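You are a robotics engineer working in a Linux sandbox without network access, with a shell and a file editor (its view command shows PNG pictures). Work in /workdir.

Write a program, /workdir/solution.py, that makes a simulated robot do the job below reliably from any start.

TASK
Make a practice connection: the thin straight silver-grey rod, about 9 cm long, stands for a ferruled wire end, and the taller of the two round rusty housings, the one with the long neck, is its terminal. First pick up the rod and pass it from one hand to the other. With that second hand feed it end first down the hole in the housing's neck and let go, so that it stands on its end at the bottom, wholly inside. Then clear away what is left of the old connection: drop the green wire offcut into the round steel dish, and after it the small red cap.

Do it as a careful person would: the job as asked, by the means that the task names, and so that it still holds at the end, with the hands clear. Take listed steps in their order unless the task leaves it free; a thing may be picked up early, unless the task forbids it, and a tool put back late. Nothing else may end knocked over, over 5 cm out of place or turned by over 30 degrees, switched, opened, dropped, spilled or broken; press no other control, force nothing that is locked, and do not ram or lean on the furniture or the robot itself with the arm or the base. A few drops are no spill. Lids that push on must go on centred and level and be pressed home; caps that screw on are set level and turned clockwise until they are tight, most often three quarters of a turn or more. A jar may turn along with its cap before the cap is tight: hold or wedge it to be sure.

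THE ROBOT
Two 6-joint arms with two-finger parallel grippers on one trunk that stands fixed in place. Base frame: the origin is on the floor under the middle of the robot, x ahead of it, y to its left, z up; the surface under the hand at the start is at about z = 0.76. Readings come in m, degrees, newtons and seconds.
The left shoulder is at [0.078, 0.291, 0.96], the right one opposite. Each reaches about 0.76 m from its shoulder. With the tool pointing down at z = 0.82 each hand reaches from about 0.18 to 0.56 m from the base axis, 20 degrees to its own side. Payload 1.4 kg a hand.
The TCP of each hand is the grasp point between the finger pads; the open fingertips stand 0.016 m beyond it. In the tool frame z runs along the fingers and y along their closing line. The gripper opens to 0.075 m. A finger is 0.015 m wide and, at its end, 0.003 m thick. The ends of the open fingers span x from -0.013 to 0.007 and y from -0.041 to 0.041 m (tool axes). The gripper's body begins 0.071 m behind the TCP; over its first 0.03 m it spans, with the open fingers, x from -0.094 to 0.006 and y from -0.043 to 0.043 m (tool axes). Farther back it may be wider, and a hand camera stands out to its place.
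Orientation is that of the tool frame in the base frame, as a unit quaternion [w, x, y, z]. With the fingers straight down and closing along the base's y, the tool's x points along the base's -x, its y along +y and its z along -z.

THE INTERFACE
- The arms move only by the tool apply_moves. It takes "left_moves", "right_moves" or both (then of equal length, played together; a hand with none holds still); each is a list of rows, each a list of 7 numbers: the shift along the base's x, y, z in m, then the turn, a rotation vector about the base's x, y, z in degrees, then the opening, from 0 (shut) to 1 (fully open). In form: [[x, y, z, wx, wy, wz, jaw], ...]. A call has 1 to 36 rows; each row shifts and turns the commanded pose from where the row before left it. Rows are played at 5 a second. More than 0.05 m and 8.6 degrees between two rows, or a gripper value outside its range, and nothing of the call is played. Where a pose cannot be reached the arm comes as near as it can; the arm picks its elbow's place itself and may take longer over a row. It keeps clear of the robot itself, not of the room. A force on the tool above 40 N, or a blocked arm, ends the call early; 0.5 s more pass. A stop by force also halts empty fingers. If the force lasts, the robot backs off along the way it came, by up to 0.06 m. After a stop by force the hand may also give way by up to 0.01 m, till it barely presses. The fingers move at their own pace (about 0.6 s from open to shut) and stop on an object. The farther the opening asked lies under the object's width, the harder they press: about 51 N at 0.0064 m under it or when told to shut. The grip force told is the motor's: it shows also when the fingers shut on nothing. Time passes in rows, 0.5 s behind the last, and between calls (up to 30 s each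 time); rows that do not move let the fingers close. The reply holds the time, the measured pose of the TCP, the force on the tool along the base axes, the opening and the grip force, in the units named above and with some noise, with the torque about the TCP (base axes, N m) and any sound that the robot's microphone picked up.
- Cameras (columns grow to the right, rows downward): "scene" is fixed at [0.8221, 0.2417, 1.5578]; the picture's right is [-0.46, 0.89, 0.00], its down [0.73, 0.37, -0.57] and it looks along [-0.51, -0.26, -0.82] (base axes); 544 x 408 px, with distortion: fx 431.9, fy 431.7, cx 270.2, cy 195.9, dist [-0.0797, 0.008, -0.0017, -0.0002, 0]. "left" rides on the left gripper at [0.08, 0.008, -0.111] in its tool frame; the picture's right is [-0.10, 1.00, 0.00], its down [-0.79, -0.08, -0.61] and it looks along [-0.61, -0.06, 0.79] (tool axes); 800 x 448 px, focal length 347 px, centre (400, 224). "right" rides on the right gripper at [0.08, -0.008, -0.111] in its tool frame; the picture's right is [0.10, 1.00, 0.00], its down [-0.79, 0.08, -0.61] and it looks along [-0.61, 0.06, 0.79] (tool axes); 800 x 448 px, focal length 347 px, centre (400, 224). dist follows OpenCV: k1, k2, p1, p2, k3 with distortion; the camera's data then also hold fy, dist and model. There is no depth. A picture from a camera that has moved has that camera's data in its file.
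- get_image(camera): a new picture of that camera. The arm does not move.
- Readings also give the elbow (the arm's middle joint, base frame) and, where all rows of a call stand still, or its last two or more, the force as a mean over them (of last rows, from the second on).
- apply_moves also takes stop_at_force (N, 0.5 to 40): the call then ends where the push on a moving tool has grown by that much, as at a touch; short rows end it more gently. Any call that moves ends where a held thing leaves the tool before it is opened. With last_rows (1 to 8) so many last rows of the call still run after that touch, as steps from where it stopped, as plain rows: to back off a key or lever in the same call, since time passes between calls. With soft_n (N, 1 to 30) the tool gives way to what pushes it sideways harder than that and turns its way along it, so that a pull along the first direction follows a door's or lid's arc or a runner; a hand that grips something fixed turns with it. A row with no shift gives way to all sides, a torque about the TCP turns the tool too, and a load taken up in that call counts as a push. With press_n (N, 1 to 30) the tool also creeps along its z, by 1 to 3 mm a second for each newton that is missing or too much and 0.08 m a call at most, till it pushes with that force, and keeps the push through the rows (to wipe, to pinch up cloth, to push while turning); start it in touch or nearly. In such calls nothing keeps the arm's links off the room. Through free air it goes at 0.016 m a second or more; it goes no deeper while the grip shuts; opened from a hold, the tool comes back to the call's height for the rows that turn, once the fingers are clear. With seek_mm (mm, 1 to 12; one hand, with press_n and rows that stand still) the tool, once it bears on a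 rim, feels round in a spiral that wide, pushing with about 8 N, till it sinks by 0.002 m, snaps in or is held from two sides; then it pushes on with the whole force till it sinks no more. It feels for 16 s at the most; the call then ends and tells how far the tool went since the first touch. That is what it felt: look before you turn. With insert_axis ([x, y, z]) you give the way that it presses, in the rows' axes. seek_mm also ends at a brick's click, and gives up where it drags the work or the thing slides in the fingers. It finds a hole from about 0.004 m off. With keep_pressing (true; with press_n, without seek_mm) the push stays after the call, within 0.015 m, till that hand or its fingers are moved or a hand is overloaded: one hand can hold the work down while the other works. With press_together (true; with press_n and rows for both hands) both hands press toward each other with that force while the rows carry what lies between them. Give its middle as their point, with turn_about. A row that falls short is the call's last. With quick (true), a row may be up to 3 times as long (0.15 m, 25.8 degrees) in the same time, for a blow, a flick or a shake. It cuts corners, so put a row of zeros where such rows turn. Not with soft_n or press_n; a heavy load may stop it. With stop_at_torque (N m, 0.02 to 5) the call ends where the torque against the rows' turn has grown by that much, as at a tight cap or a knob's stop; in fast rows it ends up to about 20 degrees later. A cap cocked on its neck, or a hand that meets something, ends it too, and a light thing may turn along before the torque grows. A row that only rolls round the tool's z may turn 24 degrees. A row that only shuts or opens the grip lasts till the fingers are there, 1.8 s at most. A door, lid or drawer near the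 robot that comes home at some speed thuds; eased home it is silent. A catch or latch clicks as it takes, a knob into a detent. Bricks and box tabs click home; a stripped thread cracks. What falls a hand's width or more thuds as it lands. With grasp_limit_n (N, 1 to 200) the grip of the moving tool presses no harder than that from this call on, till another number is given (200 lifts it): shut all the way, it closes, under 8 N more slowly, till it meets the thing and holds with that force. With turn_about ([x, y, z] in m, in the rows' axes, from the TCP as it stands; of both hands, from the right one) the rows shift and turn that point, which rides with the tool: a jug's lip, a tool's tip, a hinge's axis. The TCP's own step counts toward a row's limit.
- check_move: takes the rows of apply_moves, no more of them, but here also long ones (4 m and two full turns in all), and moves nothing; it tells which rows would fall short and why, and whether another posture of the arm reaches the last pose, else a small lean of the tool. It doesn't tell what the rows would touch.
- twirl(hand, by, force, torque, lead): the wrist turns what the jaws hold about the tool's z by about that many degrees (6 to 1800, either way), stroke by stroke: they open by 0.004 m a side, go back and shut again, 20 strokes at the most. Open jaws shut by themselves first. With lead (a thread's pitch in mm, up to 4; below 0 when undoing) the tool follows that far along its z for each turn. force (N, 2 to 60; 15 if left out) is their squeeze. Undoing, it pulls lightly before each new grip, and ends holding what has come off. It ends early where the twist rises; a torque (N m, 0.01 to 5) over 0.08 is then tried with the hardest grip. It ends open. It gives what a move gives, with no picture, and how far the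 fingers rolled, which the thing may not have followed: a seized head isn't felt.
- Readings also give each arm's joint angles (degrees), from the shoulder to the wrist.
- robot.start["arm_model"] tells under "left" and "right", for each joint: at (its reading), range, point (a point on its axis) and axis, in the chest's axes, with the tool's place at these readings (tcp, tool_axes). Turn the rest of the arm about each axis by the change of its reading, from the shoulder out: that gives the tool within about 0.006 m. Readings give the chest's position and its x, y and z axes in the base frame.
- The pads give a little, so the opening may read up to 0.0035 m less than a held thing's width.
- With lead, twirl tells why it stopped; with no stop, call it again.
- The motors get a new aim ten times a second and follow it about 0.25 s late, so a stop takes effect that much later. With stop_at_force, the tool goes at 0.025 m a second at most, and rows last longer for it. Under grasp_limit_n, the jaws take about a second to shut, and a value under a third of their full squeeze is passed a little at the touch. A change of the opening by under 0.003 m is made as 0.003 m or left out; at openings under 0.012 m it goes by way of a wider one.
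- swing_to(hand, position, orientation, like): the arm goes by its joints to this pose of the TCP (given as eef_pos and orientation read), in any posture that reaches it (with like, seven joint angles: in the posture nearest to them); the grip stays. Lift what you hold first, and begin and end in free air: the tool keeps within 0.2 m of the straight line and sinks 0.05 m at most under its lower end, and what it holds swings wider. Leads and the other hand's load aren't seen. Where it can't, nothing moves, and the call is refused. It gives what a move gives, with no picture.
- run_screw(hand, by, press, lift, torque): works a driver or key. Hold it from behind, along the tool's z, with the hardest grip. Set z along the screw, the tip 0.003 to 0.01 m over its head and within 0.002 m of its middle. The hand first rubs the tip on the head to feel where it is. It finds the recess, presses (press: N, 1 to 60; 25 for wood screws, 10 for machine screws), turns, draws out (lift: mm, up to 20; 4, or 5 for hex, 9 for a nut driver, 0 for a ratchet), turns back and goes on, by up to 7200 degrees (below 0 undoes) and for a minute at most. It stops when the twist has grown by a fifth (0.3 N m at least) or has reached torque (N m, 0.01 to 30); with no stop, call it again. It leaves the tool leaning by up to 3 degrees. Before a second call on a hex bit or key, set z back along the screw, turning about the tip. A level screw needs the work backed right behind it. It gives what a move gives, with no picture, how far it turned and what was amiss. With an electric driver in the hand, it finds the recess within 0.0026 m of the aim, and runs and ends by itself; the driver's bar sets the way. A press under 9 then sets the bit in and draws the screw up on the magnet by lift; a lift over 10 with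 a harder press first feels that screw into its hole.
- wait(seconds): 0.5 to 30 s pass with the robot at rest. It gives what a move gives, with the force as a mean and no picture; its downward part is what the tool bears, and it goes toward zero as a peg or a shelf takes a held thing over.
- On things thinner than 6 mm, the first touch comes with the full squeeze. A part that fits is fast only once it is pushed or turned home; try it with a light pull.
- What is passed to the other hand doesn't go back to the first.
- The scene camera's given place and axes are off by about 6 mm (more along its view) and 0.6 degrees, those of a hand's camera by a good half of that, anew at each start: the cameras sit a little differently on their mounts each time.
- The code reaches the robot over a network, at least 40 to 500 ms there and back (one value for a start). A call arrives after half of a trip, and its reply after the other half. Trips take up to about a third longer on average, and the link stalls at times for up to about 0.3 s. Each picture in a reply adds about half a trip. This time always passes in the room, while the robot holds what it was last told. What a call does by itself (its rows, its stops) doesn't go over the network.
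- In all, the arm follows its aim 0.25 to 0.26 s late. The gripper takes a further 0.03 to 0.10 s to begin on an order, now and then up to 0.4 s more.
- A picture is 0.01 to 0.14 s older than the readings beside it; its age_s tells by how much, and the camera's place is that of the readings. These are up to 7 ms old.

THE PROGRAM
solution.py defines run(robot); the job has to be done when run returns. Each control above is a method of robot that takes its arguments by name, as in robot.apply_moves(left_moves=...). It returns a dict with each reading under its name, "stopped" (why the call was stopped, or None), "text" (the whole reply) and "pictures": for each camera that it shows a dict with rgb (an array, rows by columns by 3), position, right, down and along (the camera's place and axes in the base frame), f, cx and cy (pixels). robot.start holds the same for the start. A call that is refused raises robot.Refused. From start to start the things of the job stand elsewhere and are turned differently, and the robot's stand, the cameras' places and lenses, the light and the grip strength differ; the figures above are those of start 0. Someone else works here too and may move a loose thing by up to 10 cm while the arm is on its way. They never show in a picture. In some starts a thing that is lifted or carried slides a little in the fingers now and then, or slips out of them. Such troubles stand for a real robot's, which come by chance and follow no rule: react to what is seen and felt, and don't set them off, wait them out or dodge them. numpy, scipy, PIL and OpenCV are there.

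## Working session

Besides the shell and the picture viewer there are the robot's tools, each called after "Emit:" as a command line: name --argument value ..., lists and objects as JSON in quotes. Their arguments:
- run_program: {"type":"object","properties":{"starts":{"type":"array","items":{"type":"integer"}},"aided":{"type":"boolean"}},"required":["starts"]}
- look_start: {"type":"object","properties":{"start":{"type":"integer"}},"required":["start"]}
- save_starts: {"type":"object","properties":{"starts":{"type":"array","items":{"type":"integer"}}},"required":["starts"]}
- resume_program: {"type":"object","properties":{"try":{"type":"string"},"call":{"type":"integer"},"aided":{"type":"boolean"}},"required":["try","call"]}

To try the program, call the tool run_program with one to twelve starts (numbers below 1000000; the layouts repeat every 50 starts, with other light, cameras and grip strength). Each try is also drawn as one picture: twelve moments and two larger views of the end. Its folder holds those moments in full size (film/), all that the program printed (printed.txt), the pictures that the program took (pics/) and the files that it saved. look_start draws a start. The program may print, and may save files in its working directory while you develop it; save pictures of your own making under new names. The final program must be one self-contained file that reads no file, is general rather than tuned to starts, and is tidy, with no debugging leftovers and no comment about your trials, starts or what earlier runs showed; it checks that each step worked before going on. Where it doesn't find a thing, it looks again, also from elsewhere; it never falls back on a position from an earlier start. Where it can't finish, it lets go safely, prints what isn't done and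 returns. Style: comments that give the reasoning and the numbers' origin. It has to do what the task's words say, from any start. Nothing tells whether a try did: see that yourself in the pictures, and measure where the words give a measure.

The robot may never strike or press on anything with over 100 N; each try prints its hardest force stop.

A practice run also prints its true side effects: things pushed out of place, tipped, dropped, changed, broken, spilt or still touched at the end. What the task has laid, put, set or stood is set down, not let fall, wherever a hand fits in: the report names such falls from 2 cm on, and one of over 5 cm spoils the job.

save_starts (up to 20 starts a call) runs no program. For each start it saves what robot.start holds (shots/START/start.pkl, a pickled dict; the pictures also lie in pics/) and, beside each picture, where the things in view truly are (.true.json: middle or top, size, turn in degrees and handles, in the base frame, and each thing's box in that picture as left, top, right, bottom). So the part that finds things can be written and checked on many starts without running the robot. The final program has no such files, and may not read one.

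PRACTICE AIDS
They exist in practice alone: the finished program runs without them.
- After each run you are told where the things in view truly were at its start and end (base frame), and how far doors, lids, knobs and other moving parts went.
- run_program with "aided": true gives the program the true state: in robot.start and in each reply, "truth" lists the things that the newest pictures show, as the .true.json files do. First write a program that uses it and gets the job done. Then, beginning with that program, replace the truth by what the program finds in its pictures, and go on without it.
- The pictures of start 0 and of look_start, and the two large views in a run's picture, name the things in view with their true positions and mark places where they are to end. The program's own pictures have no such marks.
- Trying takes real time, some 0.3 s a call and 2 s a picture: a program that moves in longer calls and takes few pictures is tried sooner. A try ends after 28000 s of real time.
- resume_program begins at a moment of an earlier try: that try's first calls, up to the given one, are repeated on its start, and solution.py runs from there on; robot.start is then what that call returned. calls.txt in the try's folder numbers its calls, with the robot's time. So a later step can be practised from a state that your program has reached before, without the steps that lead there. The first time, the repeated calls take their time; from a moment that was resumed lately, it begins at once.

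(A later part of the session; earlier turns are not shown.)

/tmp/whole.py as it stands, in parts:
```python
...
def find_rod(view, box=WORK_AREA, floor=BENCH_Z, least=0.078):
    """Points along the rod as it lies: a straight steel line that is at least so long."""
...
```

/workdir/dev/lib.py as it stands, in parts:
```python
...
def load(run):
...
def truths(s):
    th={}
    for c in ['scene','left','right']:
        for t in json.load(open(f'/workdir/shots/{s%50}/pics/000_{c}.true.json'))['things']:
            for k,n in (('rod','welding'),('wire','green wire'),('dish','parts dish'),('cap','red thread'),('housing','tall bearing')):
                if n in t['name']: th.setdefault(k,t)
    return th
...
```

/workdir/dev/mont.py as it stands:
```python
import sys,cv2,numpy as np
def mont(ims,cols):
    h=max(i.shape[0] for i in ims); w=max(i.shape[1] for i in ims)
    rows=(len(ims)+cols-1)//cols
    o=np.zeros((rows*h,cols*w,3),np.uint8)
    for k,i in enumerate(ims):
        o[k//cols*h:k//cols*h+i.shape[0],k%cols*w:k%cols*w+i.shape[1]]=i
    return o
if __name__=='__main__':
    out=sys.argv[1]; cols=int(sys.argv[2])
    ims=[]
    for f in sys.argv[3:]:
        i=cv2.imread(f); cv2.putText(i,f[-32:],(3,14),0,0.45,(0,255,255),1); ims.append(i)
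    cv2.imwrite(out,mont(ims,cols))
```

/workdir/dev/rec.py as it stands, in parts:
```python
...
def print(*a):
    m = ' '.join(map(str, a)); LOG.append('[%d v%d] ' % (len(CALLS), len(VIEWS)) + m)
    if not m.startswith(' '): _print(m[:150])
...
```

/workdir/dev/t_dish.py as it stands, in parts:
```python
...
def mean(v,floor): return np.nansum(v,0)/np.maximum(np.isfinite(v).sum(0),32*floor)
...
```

```bash
cd /workdir/dev; cat v_at.py; for s in 31 3 12 23; do echo == $s; grep -v "^  " ../runs/016_start$s/trace.txt | cut -c1-170 | sed -n '1,22p'; done
```

```text
import sys; sys.path.insert(0,'/workdir/dev')
from lib import *
D=load(sys.argv[1]); c=np.array([float(a) for a in sys.argv[2].split(',')]); ims=[]
for i in map(int,sys.argv[3:]):
    v=D['V'][i]; p=Patch(around(c,.08),c[2],.0006); im=np.ascontiguousarray(v.sample(v.rgb,p.points)[::-1,::-1,::-1]); cv2.putText(im,f'{i} {v.camera}',(3,12),0,.45,(0,255,255),1); ims.append(im)
while len(ims)%5: ims.append(0*ims[0])
cv2.imwrite('/workdir/view/v.png',np.vstack([np.hstack(ims[i:i+5]) for i in range(0,len(ims),5)]))
== 31
[48 t115 v16] settle: right miss [ 1.1  2.9 -7.4] F [-1.3, 0.1, 6.5]
[49 t116 v16] grip: right to 0.000 f200: gap 0.0027 force 57.7 z -0.0005
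[50 t118 v16] pick: rod right p[ 0.423 -0.176  0.815] h94 s-0 t0 m33 root [-31.6   0.   13.5] tip [55.4 -0.  13.5] gap 0.0027
[50 t118 v16] meeting: 1.6 p[ 0.378 -0.048  0.84 ] h-79 s-11 t-46 m23 wanted [-3.5  0.   1.6] [39.   0.  75.3]
[54 v16] Setback: INJECTED slip of giver at [ 0.378 -0.046  0.856].
[89 v27] Setback: the rod is not to be seen.
[123 v38] Setback: the rod is not to be seen.
[157 v49] Setback: the rod is not to be seen.
[191 v60] Setback: the rod is not to be seen.
[225 v71] Setback: the rod is not to be seen.
[259 v82] Setback: the rod is not to be seen.
[293 v93] Setback: the rod is not to be seen.
[298 v95] Setback: the rod lies where it cannot be taken.
[333 v106] Setback: the rod is not to be seen.
[367 v117] Setback: the rod is not to be seen.
[408 v130] Setback: the rod is no longer where it was seen.
[410 v130] Not done: passing the rod and standing it in the housing; dropping the green wire into the dish; dropping the red cap into the dish.
== 3
[49 t119 v16] settle: right miss [ 5.7 -1.2  1.4] F [-3.0, -1.0, -1.6]
[50 t121 v16] settle: right miss [ 2.7 -0.9 -8. ] F [5.8, 2.8, 5.7]
[51 t123 v16] grip: right to 0.000 f200: gap 0.0028 force 58.8 z -0.0003
[52 t125 v16] pick: rod right p[ 0.51  -0.234  0.813] h43 s0 t2 m26 root [-31.1   0.   15.5] tip [54.7 -0.  11. ] gap 0.0028
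[52 t125 v16] meeting: 2.0 p[ 0.379 -0.098  0.841] h-79 s-11 t-43 m33 wanted [-5.8  0.   3.2] [48.9  0.  68.4]
[56 v16] Setback: INJECTED slip of giver at [ 0.381 -0.096  0.858].
[91 v27] Setback: the rod is not to be seen.
[125 v38] Setback: the rod is not to be seen.
[159 v49] Setback: the rod is not to be seen.
[193 v60] Setback: the rod is not to be seen.
[227 v71] Setback: the rod is not to be seen.
[261 v82] Setback: the rod is not to be seen.
[295 v93] Setback: the rod is not to be seen.
[329 v104] Setback: the rod is not to be seen.
[363 v115] Setback: the rod is not to be seen.
[397 v126] Setback: the rod is not to be seen.
[431 v137] Setback: the rod is not to be seen.
[432 v137] Not done: passing the rod and standing it in the housing; dropping the green wire into the dish; dropping the red cap into the dish.
== 12
[48 t111 v16] settle: right miss [ 0.3  2.1 -6.8] F [-6.6, -1.9, 4.4]
[49 t113 v16] grip: right to 0.000 f200: gap 0.0029 force 51.1 z -0.0013
[50 t115 v16] pick: rod right p[ 0.495 -0.203  0.813] h84 s0 t0 m34 root [-31.6  -0.   13.5] tip [55.4  0.  13.5] gap 0.0029
[50 t115 v16] meeting: 1.7 p[ 0.378 -0.048  0.84 ] h-79 s-11 t-46 m19 wanted [-4.7  0.   2.4] [44.1  0.  72. ]
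[54 v16] Setback: INJECTED slip of giver at [ 0.381 -0.047  0.858].
[71 v21] Setback: the rod has been moved.
[88 v26] Setback: the rod has been moved.
[105 v31] Setback: the rod has been moved.
[122 v36] Setback: the rod has been moved.
[139 v41] Setback: the rod has been moved.
[156 v46] Setback: the rod has been moved.
[173 v51] Setback: the rod has been moved.
[190 v56] Setback: the rod has been moved.
[207 v61] Setback: the rod has been moved.
[224 v66] Setback: the rod has been moved.
[241 v71] Setback: the rod has been moved.
[243 v71] Not done: passing the rod and standing it in the housing; dropping the green wire into the dish; dropping the red cap into the dish.
== 23
[48 t97 v16] settle: right miss [ 0.9  0.4 -6.6] F [-0.5, -1.3, 6.5]
[49 t98 v16] grip: right to 0.000 f200: gap 0.0028 force 51.7 z -0.0016
[50 t100 v16] pick: rod right p[ 0.369 -0.188  0.813] h30 s0 t-0 m49 root [-30.9  -0.   13.5] tip [54.1  0.  13.5] gap 0.0028
[50 t100 v16] meeting: 2.2 p[ 0.43  -0.11   0.825] h-15 s43 t-21 m41 wanted [-4.7  0.   2.4] [44.1  0.  72. ]
[53 v16] Setback: INJECTED slip of giver at [ 0.359 -0.194  0.799].
[66 t128 v19] settle: right miss [ 0.3  0.7 -6. ] F [-0.6, -0.1, 6.8]
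[67 t129 v19] grip: right to 0.000 f200: gap 0.0028 force 51.7 z -0.0020
[68 t131 v19] pick: rod right p[ 0.369 -0.186  0.813] h30 s0 t-0 m48 root [-30.9   0.   13.5] tip [54.1  0.  13.5] gap 0.0028
[68 t131 v19] meeting: 2.2 p[ 0.43  -0.11   0.825] h-15 s43 t-21 m41 wanted [-4.7  0.   2.4] [44.1  0.  72. ]
[78 t147 v22] inspect: right root [-32.    0.   13.5] tip [53.   0.  13.5] gap 0.0028 err [ 2.2  2.5 -1.2]
[78 t147 v22] taking: 0.6 p[ 0.377 -0.097  0.833] h-172 s29 t-38 m15
[88 t162 v23] grip: left to 0.000 f200: gap 0.0032 force 51.7 z 0.0475
[91 t169 v23] hand_over: root [-5.4  0.   2.1] tip [42.7  0.  72.2] gap 0.0032
[93 v23]    [note 93 heard thud ]
[95 v23] Setback: INJECTED slip of second at [ 0.488 -0.088  0.969].
[117 v30] Setback: the rod lies where it cannot be taken.
[139 v37] Setback: the rod lies where it cannot be taken.
[164 v45] Setback: the rod lies where it cannot be taken.
[189 v53] Setback: the rod lies where it cannot be taken.
[211 v60] Setback: the rod lies where it cannot be taken.
[233 v67] Setback: the rod lies where it cannot be taken.
[255 v74] Setback: the rod lies where it cannot be taken.
```

```bash
cd /workdir/dev; python3 v_at.py 016_start31 .371,.045,.762 16 17 18 19 20 21 22 23 24 25; cp ../view/v.png /tmp/a.png; python3 v_at.py 016_start3 .373,-.022,.762 16 18 20 22 24; cp ../view/v.png /tmp/b.png; python3 v_at.py 016_start12 .371,.016,.762 16 17 18 19 20; cp ../view/v.png /tmp/c.png;  python3 v_at.py 016_start23 .50,-.09,.762 23 26 27 28 29; python3 -c "
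import cv2,numpy as np
cv2.imwrite('/workdir/view/v.png',np.vstack([cv2.imread(f) for f in ('/tmp/a.png','/tmp/b.png','/tmp/c.png','/workdir/view/v.png')]))"
```

```text
(no output)
```

View /workdir/view/v.png

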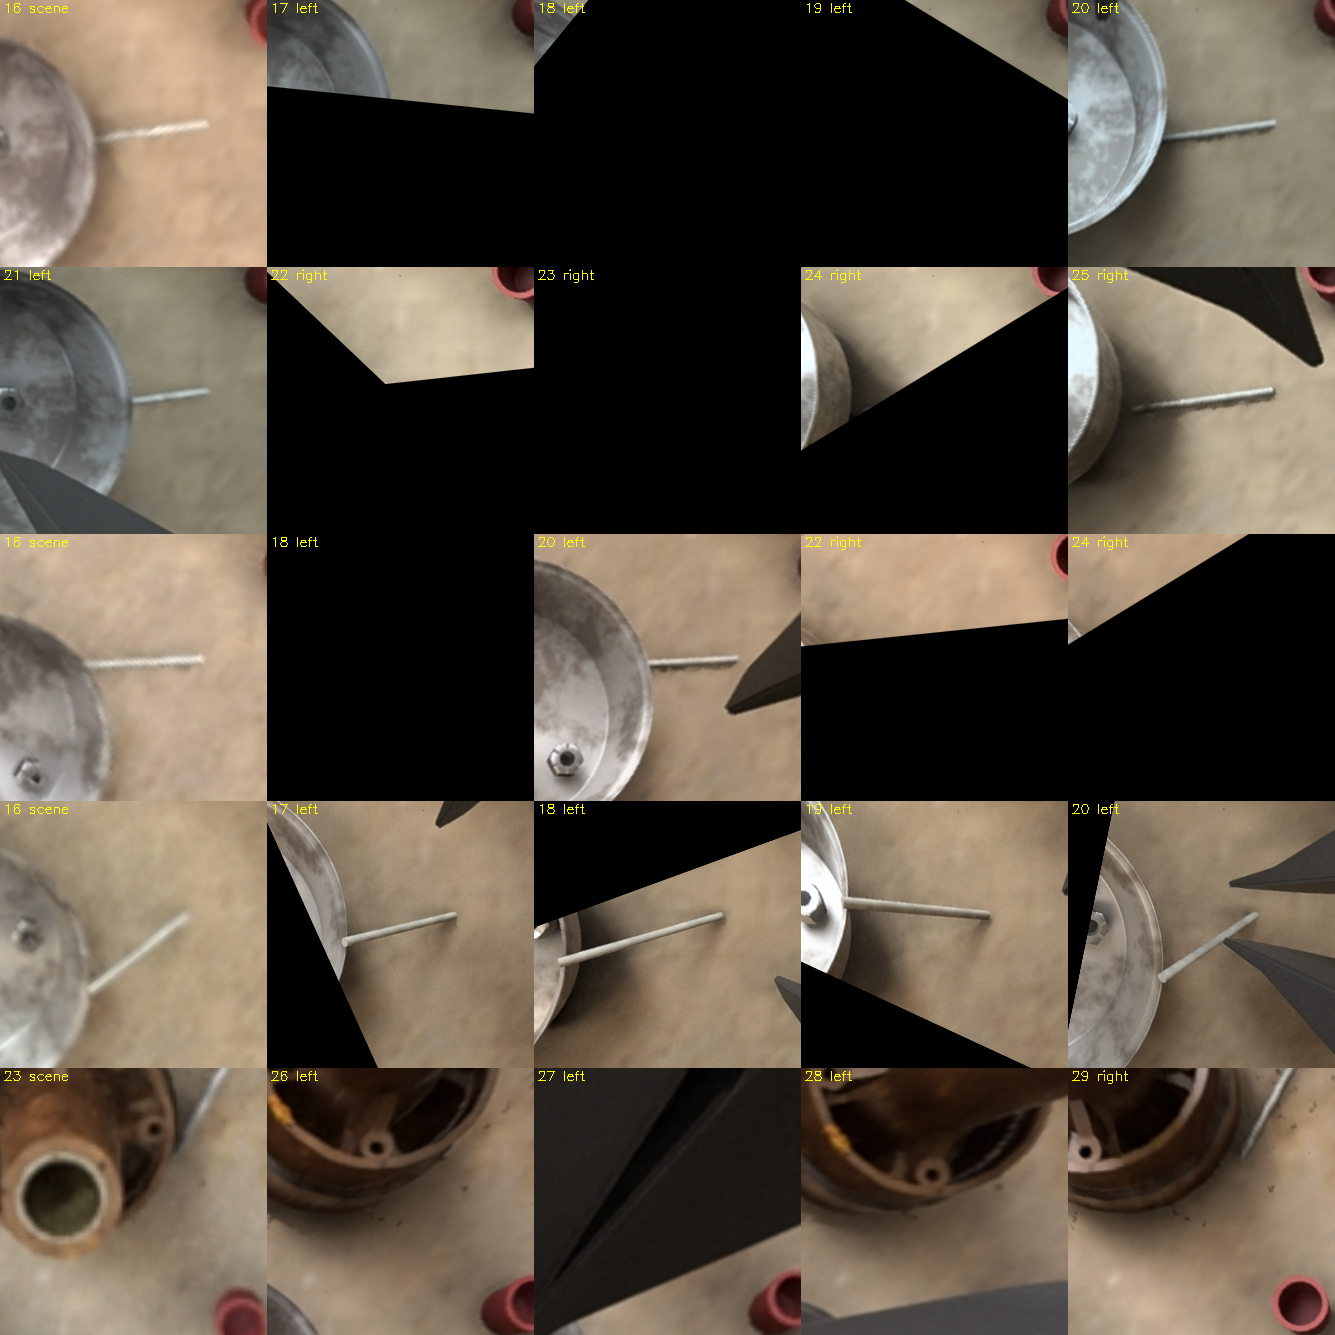

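```bash
cd /workdir/dev; cat > t_part.py <<'EOF'
import sys; sys.path.insert(0,'/workdir/dev')
import lib
from lib import *
from multiprocessing import Pool
rect0=lib.rectified
def one(r):
    r=r.split('/')[-1]; D=load(r); s=int(r.split('start')[1]); t=truths(s)['rod']; c=np.array(t['centre'])
    def rect(view,patch):
        out=rect0(view,patch); m=np.linalg.norm((patch.points-c)[...,:2],axis=-1)<.055
        for o in out: o[m]=np.nan
        return out
    lib.rectified=rect
    out=[]
    for i,v in enumerate(D['V'][2:13]):
        f=find_rod(v,least=.045)
        if f is not None: out.append((i+2,v.camera,f[[0,-1]]))
    return r,out
if __name__=='__main__':
    with Pool(2) as p: R=p.map(one,sys.argv[1:],1)
    pickle.dump(R,open('/tmp/part.pkl','wb'))
    for r,out in R: print(r,' | '.join(f'{i}{c[0]} {e.mean(0)[:2].round(2)} {np.linalg.norm(e[1]-e[0])*1e3:.0f}' for i,c,e in out))
EOF
time python3 t_part.py ../runs/012_* ../runs/015_* ../runs/011_*
```

```text
012_start117 2s [0.38 0.  ] 46 | 3l [ 0.61 -0.01] 66 | 4l [0.64 0.3 ] 50 | 5l [ 0.43 -0.12] 48 | 6l [ 0.45 -0.09] 48 | 7l [ 0.4  -0.03] 58 | 8r [ 0.44 -0.03] 64 | 9r [ 0.56 -0.12] 46 | 10r [0.67 0.34] 56 | 11r [0.54 0.01] 58 | 12r [ 0.61 -0.09] 52
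012_start1421 3l [0.6  0.05] 56 | 4l [0.65 0.36] 54 | 5l [0.54 0.05] 54 | 6l [0.42 0.07] 70 | 7l [0.37 0.16] 76 | 9r [0.67 0.04] 46 | 10r [0.66 0.39] 50 | 11r [0.53 0.06] 50 | 12r [ 0.61 -0.04] 56
012_start219 2s [ 0.62 -0.  ] 50 | 3l [0.44 0.04] 62 | 4l [0.64 0.37] 52 | 5l [0.54 0.05] 50 | 6l [0.46 0.06] 48 | 7l [0.42 0.14] 48 | 8r [ 0.59 -0.03] 54 | 10r [0.66 0.4 ] 54 | 11r [0.53 0.07] 50 | 12r [ 0.62 -0.03] 52
012_start2522 3l [0.59 0.4 ] 56 | 4l [0.65 0.37] 56 | 5l [0.54 0.05] 54 | 6l [0.48 0.16] 56 | 7l [0.38 0.2 ] 62 | 8r [0.66 0.02] 50 | 9r [0.67 0.05] 48 | 10r [0.53 0.04] 62 | 11r [0.53 0.06] 50 | 12r [ 0.62 -0.03] 58
012_start320 2s [0.38 0.2 ] 56 | 3l [0.54 0.1 ] 52 | 4l [0.53 0.11] 52 | 5l [0.54 0.1 ] 54 | 7l [0.45 0.12] 62 | 8r [0.59 0.02] 68 | 10r [0.46 0.13] 54 | 11r [0.46 0.12] 58 | 12r [0.62 0.02] 58
012_start3623 3l [ 0.61 -0.  ] 64 | 4l [0.64 0.31] 46 | 5l [ 0.43 -0.03] 50 | 6l [ 0.45 -0.01] 62 | 7l [ 0.42 -0.03] 54 | 9r [ 0.71 -0.01] 48 | 10r [0.44 0.04] 46 | 11r [0.54 0.01] 50 | 12r [ 0.62 -0.09] 50
012_start47724 3l [0.47 0.16] 60 | 4l [0.53 0.11] 54 | 5l [0.54 0.1 ] 54 | 6l [0.48 0.18] 48 | 7l [0.43 0.13] 62 | 8r [0.6  0.02] 70 | 10r [0.67 0.45] 52 | 11r [0.53 0.09] 52 | 12r [0.62 0.02] 58
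012_start58825 2s [0.33 0.19] 52 | 3l [0.43 0.08] 58 | 4l [0.65 0.42] 50 | 5l [0.54 0.1 ] 54 | 6l [0.42 0.07] 48 | 7l [0.4  0.16] 58 | 8r [0.66 0.08] 54 | 10r [0.43 0.14] 62 | 12r [0.62 0.02] 54
012_start69926 2s [0.34 0.22] 48 | 3l [0.54 0.1 ] 52 | 4l [0.53 0.1 ] 52 | 5l [0.54 0.1 ] 54 | 6l [0.43 0.13] 76 | 7l [0.4  0.09] 66 | 8r [0.66 0.08] 56 | 10r [0.66 0.44] 46 | 11r [0.54 0.09] 58 | 12r [0.62 0.02] 56
012_start701027 2s [0.62 0.04] 52 | 3l [0.54 0.1 ] 52 | 4l [0.65 0.42] 52 | 5l [0.54 0.1 ] 54 | 6l [0.39 0.11] 54 | 7l [0.37 0.18] 48 | 8r [0.66 0.08] 54 | 10r [0.39 0.17] 52 | 11r [0.53 0.09] 52 | 12r [0.62 0.02] 58
012_start811128 3l [0.65 0.45] 52 | 4l [0.59 0.1 ] 50 | 5l [0.59 0.1 ] 50 | 6l [ 0.6  -0.01] 54 | 7l [0.47 0.19] 62 | 8r [0.65 0.02] 70 | 10r [0.59 0.09] 48 | 11r [0.59 0.12] 58 | 12r [0.64 0.02] 70
012_start921229 3l [0.54 0.1 ] 48 | 4l [0.55 0.11] 76 | 5l [0.54 0.1 ] 54 | 8r [0.6  0.02] 72 | 10r [0.59 0.01] 52 | 12r [0.62 0.02] 52
015_start1039 2s [0.37 0.18] 66 | 3l [0.44 0.07] 80 | 4l [0.64 0.36] 54 | 5l [0.54 0.05] 54 | 6l [0.44 0.06] 56 | 7l [0.42 0.14] 68 | 8r [ 0.58 -0.04] 52 | 10r [0.66 0.39] 52 | 11r [0.53 0.06] 52 | 12r [ 0.61 -0.04] 58
015_start105 4l [0.59 0.1 ] 50 | 5l [0.59 0.1 ] 54 | 8r [0.72 0.07] 48 | 9r [0.64 0.  ] 58 | 10r [0.5  0.26] 72 | 12r [0.67 0.02] 54
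015_start1129 3l [0.54 0.1 ] 46 | 4l [0.54 0.11] 62 | 5l [0.54 0.1 ] 54 | 8r [0.66 0.08] 56 | 10r [0.46 0.29] 70 | 11r [0.53 0.09] 46 | 12r [0.62 0.02] 52
015_start1228 3l [0.5  0.09] 64 | 4l [0.59 0.1 ] 52 | 5l [0.59 0.1 ] 52 | 6l [ 0.6  -0.02] 72 | 7l [0.42 0.21] 60 | 10r [0.72 0.45] 56 | 11r [0.59 0.12] 54 | 12r [0.65 0.02] 54
015_start218 4l [0.7  0.36] 52 | 5l [0.59 0.05] 50 | 8r [0.58 0.05] 52 | 10r [0.65 0.09] 52 | 12r [ 0.64 -0.03] 74
015_start311 3l [0.47 0.03] 60 | 4l [0.65 0.37] 50 | 5l [0.47 0.04] 62 | 6l [0.48 0.05] 54 | 7l [0.43 0.01] 62 | 8r [ 0.59 -0.03] 58 | 9r [0.71 0.06] 46 | 10r [0.66 0.4 ] 54 | 11r [0.53 0.07] 50 | 12r [ 0.62 -0.03] 54
015_start419 3l [0.44 0.04] 64 | 4l [0.65 0.36] 50 | 5l [0.54 0.05] 50 | 6l [0.46 0.07] 50 | 7l [0.4  0.01] 58 | 8r [ 0.6  -0.03] 72 | 10r [0.59 0.09] 50 | 11r [0.53 0.06] 50 | 12r [ 0.62 -0.03] 52
015_start534 3l [0.56 0.05] 64 | 4l [0.65 0.36] 56 | 5l [0.54 0.05] 52 | 6l [0.54 0.05] 46 | 7l [0.38 0.06] 48 | 10r [0.41 0.04] 50 | 11r [0.42 0.03] 62 | 12r [ 0.62 -0.03] 56
015_start606 3l [0.59 0.33] 58 | 4l [0.64 0.3 ] 46 | 5l [ 0.54 -0.01] 46 | 6l [ 0.55 -0.  ] 48 | 8r [0.67 0.35] 58 | 9r [ 0.57 -0.12] 46 | 10r [0.6  0.03] 56 | 11r [0.54 0.01] 54 | 12r [ 0.61 -0.1 ] 54
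015_start724 3l [0.47 0.16] 62 | 4l [0.53 0.1 ] 52 | 5l [0.54 0.1 ] 56 | 6l [0.48 0.18] 60 | 7l [0.43 0.13] 58 | 8r [0.64 0.04] 94 | 10r [0.46 0.32] 68 | 11r [0.53 0.09] 48 | 12r [0.62 0.02] 54
015_start801 3l [0.54 0.05] 46 | 4l [0.65 0.37] 54 | 5l [0.54 0.05] 50 | 6l [0.47 0.06] 58 | 8r [0.68 0.17] 46 | 10r [0.66 0.39] 54 | 11r [0.54 0.07] 46 | 12r [ 0.62 -0.03] 50
015_start937 3l [ 0.61 -0.  ] 64 | 4l [0.64 0.31] 46 | 6l [0.43 0.03] 70 | 8r [0.53 0.  ] 70 | 9r [ 0.56 -0.11] 48 | 10r [0.66 0.34] 46 | 11r [0.53 0.01] 50 | 12r [ 0.61 -0.08] 50
011_start10 3l [0.58 0.4 ] 50 | 4l [0.65 0.36] 58 | 5l [0.65 0.36] 46 | 6l [0.4  0.08] 54 | 8r [ 0.59 -0.04] 56 | 10r [ 0.6  -0.05] 64 | 11r [0.53 0.04] 56 | 12r [ 0.62 -0.03] 54
011_start11 3l [0.47 0.03] 64 | 4l [0.65 0.37] 52 | 5l [0.54 0.05] 50 | 6l [0.48 0.05] 48 | 7l [0.42 0.16] 54 | 8r [0.66 0.02] 46 | 9r [0.68 0.04] 46 | 10r [0.66 0.39] 54 | 11r [0.53 0.07] 52 | 12r [ 0.62 -0.03] 54
011_start12 2s [0.4  0.18] 50 | 3l [0.6  0.05] 54 | 4l [0.65 0.37] 54 | 5l [0.54 0.05] 50 | 6l [0.45 0.07] 56 | 7l [0.44 0.08] 68 | 8r [ 0.59 -0.03] 62 | 9r [0.68 0.05] 48 | 10r [0.44 0.13] 46 | 11r [0.53 0.07] 48 | 12r [ 0.62 -0.03] 54
011_start14 2s [0.36 0.17] 60 | 3l [0.58 0.4 ] 52 | 4l [0.64 0.37] 58 | 5l [0.54 0.05] 54 | 6l [0.65 0.36] 46 | 7l [0.37 0.15] 56 | 9r [ 0.59 -0.06] 46 | 10r [0.66 0.39] 46 | 11r [0.53 0.06] 50 | 12r [ 0.62 -0.03] 54
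011_start15 3l [0.54 0.1 ] 48 | 4l [0.53 0.1 ] 50 | 5l [0.54 0.1 ] 54 | 7l [0.38 0.22] 54 | 8r [0.66 0.08] 54 | 10r [0.66 0.44] 46 | 12r [0.62 0.02] 54
011_start16 3l [ 0.73 -0.22] 46 | 4l [0.64 0.31] 50 | 5l [ 0.73 -0.18] 46 | 6l [0.39 0.  ] 70 | 7l [0.38 0.1 ] 52 | 8r [ 0.53 -0.01] 56 | 9r [ 0.57 -0.12] 48 | 10r [0.53 0.01] 46 | 11r [0.54 0.01] 54 | 12r [ 0.62 -0.09] 46
011_start18 3l [0.53 0.03] 62 | 4l [0.7  0.36] 50 | 5l [0.59 0.05] 50 | 10r [0.51 0.21] 62 | 12r [ 0.64 -0.03] 60
011_start4 3l [ 0.72 -0.17] 68 | 4l [0.64 0.31] 48 | 5l [ 0.73 -0.17] 48 | 6l [0.41 0.  ] 54 | 7l [0.38 0.11] 52 | 8r [0.67 0.34] 58 | 9r [ 0.71 -0.01] 46 | 10r [0.37 0.18] 62 | 11r [0.53 0.01] 50 | 12r [ 0.61 -0.09] 54
011_start5 3l [0.52 0.12] 70 | 4l [0.58 0.1 ] 52 | 5l [0.59 0.1 ] 52 | 8r [0.65 0.02] 68 | 10r [0.58 0.09] 56 | 12r [0.66 0.01] 50
011_start6 2s [ 0.62 -0.06] 50 | 3l [0.59 0.34] 48 | 4l [0.64 0.31] 48 | 5l [ 0.54 -0.01] 52 | 6l [ 0.49 -0.01] 60 | 7l [ 0.62 -0.02] 54 | 8r [0.66 0.34] 52 | 9r [ 0.56 -0.12] 50 | 10r [0.53 0.01] 46 | 11r [0.54 0.01] 58 | 12r [ 0.61 -0.09] 54
011_start7 2s [0.41 0.22] 58 | 3l [0.54 0.1 ] 52 | 4l [0.65 0.42] 58 | 5l [0.54 0.1 ] 54 | 7l [0.44 0.11] 66 | 8r [0.66 0.08] 56 | 10r [0.41 0.3 ] 64 | 11r [0.53 0.09] 50 | 12r [0.62 0.02] 50
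011_start8 2s [ 0.62 -0.  ] 54 | 3l [0.47 0.08] 68 | 4l [0.64 0.37] 50 | 5l [ 0.71 -0.08] 48 | 6l [0.46 0.06] 56 | 7l [0.46 0.08] 68 | 8r [0.66 0.02] 46 | 10r [0.67 0.4 ] 56 | 11r [0.53 0.06] 50 | 12r [ 0.62 -0.03] 54
real	3m16.427s
user	5m46.680s
sys	0m39.819s
```

```bash
cd /workdir/dev; sed -n 1,60p parts/10_base.py; cat parts/40_rig.py; cat rec.py
```

```text
"""Pass a rod from hand to hand, stand it in the tall housing, and clear two scraps away."""
from collections import namedtuple

import cv2
import numpy as np
from scipy.optimize import least_squares
from scipy.spatial.transform import Rotation

# Lengths are metres and angles radians, unless a name or comment says otherwise.
DEG = np.pi / 180
UP = np.array([0.0, 0.0, 1.0])
HANDS = ("left", "right")
# The bench's top and near edge, and the front of the robot's own pole and crossbeam.
BENCH_Z, BENCH_EDGE, BODY_X = 0.76, 0.25, 0.12
# The part of the bench that is mapped: x from, x to, y from, y to.
BENCH = (0.20, 0.80, -0.50, 0.50)
MAX_OPENING, FOREARM_RADIUS = 0.075, 0.045


class Setback(Exception):
    """A step went wrong, and may be tried again."""


# ---------------------------------------------------------------- geometry

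def unit(v):
    return v / np.linalg.norm(v, axis=-1, keepdims=True)


def turn(vector):
    """Rotation matrices for rotation vectors."""
    return Rotation.from_rotvec(vector).as_matrix()


def turn_between(a, b):
    """Rotation vector, in base axes, from the orientation of pose a to that of pose b."""
    return Rotation.from_matrix(b[:3, :3] @ a[:3, :3].T).as_rotvec()


def make_pose(axes, place):
    """4 x 4 poses from axes (as columns) and places; both may come in stacks."""
    axes, place = np.asarray(axes), np.asarray(place)
    pose = np.zeros(np.broadcast_shapes(axes.shape[:-2], place.shape[:-1]) + (4, 4))
    pose[..., :3, :3], pose[..., :3, 3], pose[..., 3, 3] = axes, place, 1
    return pose


def turns_about(axis, angles):
    return make_pose(turn(np.outer(angles, axis)), np.zeros(3))


def pose_with(axes, point, place):
    """Poses with these axes in which a point, given in those axes, lies at a place."""
    return make_pose(axes, place - (axes @ np.asarray(point)[..., None])[..., 0])


def shifted(pose, shift):
    return make_pose(pose[..., :3, :3], pose[..., :3, 3] + shift)




# ---------------------------------------------------------------- moving the arms

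def straight_path(start, goal, step):
    """Poses on the straight way between two; they are played at five a second."""
    shift, spin = (goal - start)[:3, 3], turn_between(start, goal)
    count = 1 + int(max(np.linalg.norm(shift) / step, np.linalg.norm(spin) / (5 * DEG)))
    parts = np.arange(1, count + 1)[:, None] / count
    return make_pose(turn(parts * spin) @ start[:3, :3], start[:3, 3] + parts * shift)


class Rig:
    """Moves the hands to true poses and keeps the calibration up to date."""

    # A joint sticks until its command leads by about this much, and the shoulder
    # by more for each N m that it bears.
    FRICTION = DEG * np.array([0.2, 0.05, 0.4, 0.28, 0.32, 0.28])
    LOAD_FRICTION = DEG * np.array([0, 0.06, 0, 0, 0, 0])

    def __init__(self, robot):
        self.robot, self.state = robot, robot.start
        self.arms = {hand: Arm(hand, robot.start) for hand in HANDS}
        # Rows are steps from the commanded pose, which the robot does not report.
        self.commanded = {hand: self._read_pose(hand) for hand in HANDS}
        self.opening = dict.fromkeys(HANDS, MAX_OPENING)
        self.survey = Survey(self.arms)
        for hand in HANDS:
            picture = robot.start["pictures"][hand]
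            self.survey.add(View(hand, picture, self.reading(hand), self.gap(hand)))

    def _read_pose(self, hand):
        w, x, y, z = self.state[hand + "_orientation"]
        axes = Rotation.from_quat([x, y, z, w]).as_matrix()
        return make_pose(axes, self.state[hand + "_eef_pos"])

    def reading(self, hand):
        q = np.delete(self.state[hand + "_joint angles"], 2) * DEG
        return Reading(self.arms[hand], q, self._read_pose(hand), self.commanded[hand])

    def tool(self, hand):
        """The true pose of the TCP."""
        reading = self.reading(hand)
        q = reading.q + self.survey.joint_errors(hand, reading)
        return reading.arm.stance @ reading.arm.chain(q)[0] @ reading.as_read

    def rest(self, seconds):
        self.state = self.robot.wait(seconds=seconds)

    def picture(self, camera):
        """A new picture, not yet registered."""
        if camera == "scene":
            return View(camera, self.robot.get_image(camera=camera)["pictures"][camera])
        # The picture is older than the readings, so the arm has to be at rest.
        self.rest(0.5)
        picture = self.robot.get_image(camera=camera)["pictures"][camera]
        return View(camera, picture, self.reading(camera), self.gap(camera))

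    def look(self, camera):
        view = self.picture(camera)
        self.survey.register(view)
        return view

    def _play(self, hand, poses, **options):
        """Send the commanded pose through poses, in calls of up to 36 rows."""
        rows, last = [], self.commanded[hand]
        for pose in poses:
            step = np.append((pose - last)[:3, 3], turn_between(last, pose) / DEG)
            # A row may be 0.05 m and 8.6 degrees long.
            count = 1 + int(max(np.linalg.norm(step[:3]) / 0.045, np.linalg.norm(step[3:]) / 8))
            rows += [[*(step / count).tolist(), self.opening[hand] / MAX_OPENING]] * count
            last = pose
        self.commanded[hand] = last
        reason = None
        for first in range(0, len(rows), 36):
            moves = {hand + "_moves": rows[first:first + 36]}
            self.state = self.robot.apply_moves(**moves, **options)
            reason = self.state["stopped"]
            if not reason and "out of reach" in self.state["text"]:
                reason = "a pose was out of its reach"
                self.arms[hand].dead_ends.append(self.reading(hand).q)
            if reason:
                break
        if reason:
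            self._find_command(hand)
            raise Setback(f"the {hand} arm stopped: {reason}")

    def _find_command(self, hand):
        """After a stop the command is unknown; a swing to where the hand is sets it anew."""
        self.commanded[hand] = self._read_pose(hand)
        try:
            self.state = self.robot.swing_to(hand=hand, position=self.state[hand + "_eef_pos"],
                                             orientation=self.state[hand + "_orientation"],
                                             like=self.state[hand + "_joint angles"])
        except self.robot.Refused:
            pass

    def follow(self, hand, path):
        """Take the tool through true poses, each joint's command leading it by its friction."""
        arm, now = self.arms[hand], self.reading(hand)
        last = arm.solve(now.tool)[0]
        lead = arm.solve(self.commanded[hand])[0] - last
        last = last + self.survey.joint_errors(hand, now)
        poses = []
        for pose in path:
            q = arm.reach(pose)[0]
            way = np.sign(q - last) * (abs(q - last) > 0.04 * DEG)
            # A joint that goes on the same way keeps a larger lead that it has needed.
            friction = self.FRICTION + self.LOAD_FRICTION * abs(arm.weight_torques(q))
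            lead = np.where(way != 0, way * np.clip(lead * way, friction, 4 * friction), lead)
            as_read = q - arm.zero_errors
            there = Reading(arm, as_read, pose, arm.chain(as_read + lead)[0])
            aim = q - self.survey.joint_errors(hand, there) + lead
            poses.append(arm.chain(np.clip(aim, arm.limits[:, 0] + DEG, arm.limits[:, 1] - DEG))[0])
            last = q
        self._play(hand, poses)

    def line(self, hand, goal, step=0.015):
        self.follow(hand, straight_path(self.tool(hand), goal, step))

    def settle(self, hand, goal, tolerance=0.001, tries=5):
        """Nudge the tool until it rests at a true pose; return what is still missing."""
        for _ in range(tries):
            if np.linalg.norm((goal - self.tool(hand))[:3, 3]) < tolerance:
                break
            self.line(hand, goal)
        return (goal - self.tool(hand))[:3, 3]

    def grip(self, hand, opening, force=200):
        self.opening[hand] = opening
        self._play(hand, [self.commanded[hand]], grasp_limit_n=force)

    def gap(self, hand):
        return self.state[hand + "_opening"]

    def joint_path(self, hand, start, goal, detour=np.zeros(6)):
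        """Poses along an even turn of the joints, with a detour of theirs added midway."""
        arm = self.arms[hand]
        first, last = arm.reach(start)[0], arm.reach(goal)[0]
        count = 4 + int(max((abs(last - first) + 3 * abs(detour)).max() / (5 * DEG),
                            np.linalg.norm((goal - start)[:3, 3]) / 0.025))
        # Half an ellipse: it sets out along the detour, and is slow at both ends.
        phase = np.linspace(0, np.pi, count + 1)[1:, None]
        angles = first + (last - first) * (1 - np.cos(phase)) / 2 + detour * np.sin(phase)
        return arm.stance @ [arm.chain(q)[0] for q in angles]

    def swing(self, hand, goal):
        self.follow(hand, self.joint_path(hand, self.tool(hand), goal))

    def parking(self, hand):
        """High on the hand's own side, clear of the other arm and of the room's sides."""
        side = self.arms[hand].side
        return make_pose(tool_axes(0, 0), [0.27, 0.34 * side, 1.0])

    def tour(self, hand):
        """Poses that overlook the hand's half of the bench and tell its joints' errors apart."""
        # x, y to the hand's own side, z; heading to that side, tilt and side swing in degrees.
        # All keep the hand 6 cm or more above the tall housing, the highest thing in reach.
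        stops = ((0.42, 0.24, 0.98, 0, 12, 0), (0.44, 0.17, 0.96, 55, 0, -14),
                 (0.43, 0.10, 0.97, -25, 25, 0), (0.31, 0.09, 0.96, -30, 0, 0),
                 (0.42, 0.20, 0.96, -105, 0, 12))
        side = self.arms[hand].side
        return [make_pose(tool_axes(*np.radians([side * heading, tilt, side * swing])),
                          [x, side * y, z])
                for x, y, z, heading, tilt, swing in stops]

    def calibrate(self):
        survey = self.survey
        for hand in HANDS:
            self.swing(hand, self.parking(hand))
        survey.add(self.picture("scene"))
        for hand in HANDS:
            views = []
            for pose in self.tour(hand):
                self.swing(hand, pose)
                views.append(self.picture(hand))
                survey.add(views[-1])
            tips = find_fingertips(views)
            if tips is not None:
                survey.fingertips[hand] = (views[0], FINGERTIPS, tips)
            self.swing(hand, self.parking(hand))
        survey.calibrate()


# ======== dev only
import pickle, traceback, time
np.set_printoptions(linewidth=200, suppress=True, precision=4)
VIEWS = []; CALLS = []; RIGS = []; LOG = []
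_print = print
def print(*a):
    m = ' '.join(map(str, a)); LOG.append('[%d v%d] ' % (len(CALLS), len(VIEWS)) + m)
    if not m.startswith(' '): _print(m[:150])
_vinit = View.__init__
def _vi(self, *a, **k):
    _vinit(self, *a, **k); self.tag = ' < '.join(f.name for f in reversed(traceback.extract_stack()[-7:-1]) if f.name not in ('picture', 'look', 'run', '_run', '<module>')); self.call = len(CALLS)
    self.truth = CALLS[-1][2].get('truth') if CALLS else None; self.tools = {h: RIGS[0].tool(h) for h in HANDS} if RIGS else None; VIEWS.append(self)
View.__init__ = _vi
_rinit = Rig.__init__
def _ri(self, *a, **k):
    _rinit(self, *a, **k); RIGS.append(self)
Rig.__init__ = _ri
class Rec:
    def __init__(s, r): s._r = r; s.start = r.start; s.Refused = r.Refused
    def __getattr__(s, n):
        def f(**k):
            try: o = getattr(s._r, n)(**k)
            except s.Refused as e: print('   [refused', len(CALLS), n, e, ']'); raise
            CALLS.append((n, k, {a: b for a, b in o.items() if a != 'pictures'}))
            if o.get('stopped'): print('   [stopped', len(CALLS), n, o['stopped'], ']')
            for key in o:
                if 'sound' in key or 'short' in key or 'heard' in key: print('   [note', len(CALLS), key, o[key], ']')
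            return o
        return f
def truth(name):
    for c in reversed(CALLS):
        for t in c[2].get('truth') or []:
            if name in t['name']: return t
_run = run
def run(robot):
    t0 = time.time()
    try: _run(Rec(robot))
    finally:
        out = []; open('trace.txt', 'w').write('\n'.join(LOG) + '\n')
        for v in VIEWS:
            d = {k: x for k, x in v.__dict__.items() if k not in ('rgb', 'bare', 'reading')}
            d['png'] = cv2.imencode('.png', v.rgb)[1]
            if v.reading is not None: d['rd'] = {k: x for k, x in v.reading.__dict__.items() if k != 'arm'}
            out.append(d)
        st = {k: x for k, x in robot.start.items() if k != 'pictures'}
        sv = RIGS[0].survey if RIGS else None
        pickle.dump(dict(views=out, calls=CALLS, start=st, x=sv and sv.x, tips=sv and {h: t[2] for h, t in sv.fingertips.items()}, extra=globals().get('EXTRA')), open('log.pkl', 'wb'))
        print('[real s', round(time.time() - t0), 'pictures', len(VIEWS), ']')
def _trace(cls, name, show):
    f = getattr(cls, name)
    def g(self, *a, **k):
        r = f(self, *a, **k)
        try: m = show(self, r, *a, **k)
        except Exception as e: m = 'trace failed %r' % e
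        if m: LOG.append('[%d t%.0f v%d] %s: %s' % (len(CALLS), RIGS[0].state['time'], len(VIEWS), name, m))
        return r
    setattr(cls, name, g)
def _d(h, pose):
    e = Rotation.from_matrix(pose[:3, :3] @ turn([0, np.pi, 0])).as_euler('ZXY') / DEG
    return f"p{pose[:3,3].round(3)} h{e[0]:.0f} s{e[1]:.0f} t{-e[2]:.0f} m{RIGS[0].arms[h].reach(pose)[1]/DEG:.0f}"
def _mm(v): return (np.asarray(v) * 1e3).round(1)
_trace(Rig, 'grip', lambda s, r, h, o, f=200: o < 0.012 and f"{h} to {o:.3f} f{f}: gap {s.gap(h)} force {s.state[h+'_grip_force']} z {lowest(s.tool(h), hand_balls(s.gap(h)))-BENCH_Z:.4f}")
_trace(Rig, "settle", lambda s, r, h, *a, **k: np.linalg.norm(r) > 0.0025 and f"{h} miss {_mm(r)} F {s.state[h+'_ft_force']}")
_trace(Job, 'inspect', lambda s, r, h, p: f"{h} root {_mm(s.plan.load[h][0,:3])} tip {_mm(s.plan.load[h][-1,:3])} gap {s.rig.gap(h)}" + (f" err {_mm(to_base(s.rig.tool(h), s.plan.load[h][8,:3]) - truth('rod')['centre'])}" if truth('rod') else ""))
_trace(Job, 'pick', lambda s, r, k, *a: f"{k.name} {r} {_d(r, s.rig.tool(r))} root {_mm(s.plan.load[r][0,:3])} tip {_mm(s.plan.load[r][-1,:3])} gap {s.rig.gap(r)}")
_trace(Job, 'hand_over', lambda s, r, h: f"root {_mm(s.plan.load[s.second][0,:3])} tip {_mm(s.plan.load[s.second][-1,:3])} gap {s.rig.gap(s.second)}")
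_trace(Planner, 'meeting', lambda s, r, h, w: f"{r[0]:.1f} {_d(h, r[1])} wanted {_mm(w[0])} {_mm(w[-1])}")
_trace(Planner, 'taking', lambda s, r, h, w: f"{r[0]:.1f} {_d(h, r[1])}")
_trace(Planner, 'lowering', lambda s, r, h, *a: f"{r[0]:.1f} {_d(h, r[1])}")
_sib = steel_in_bore
def steel_in_bore(view, mouth):
    r = _sib(view, mouth); print('  bore', view.camera, round(float(r), 2)); return r
```

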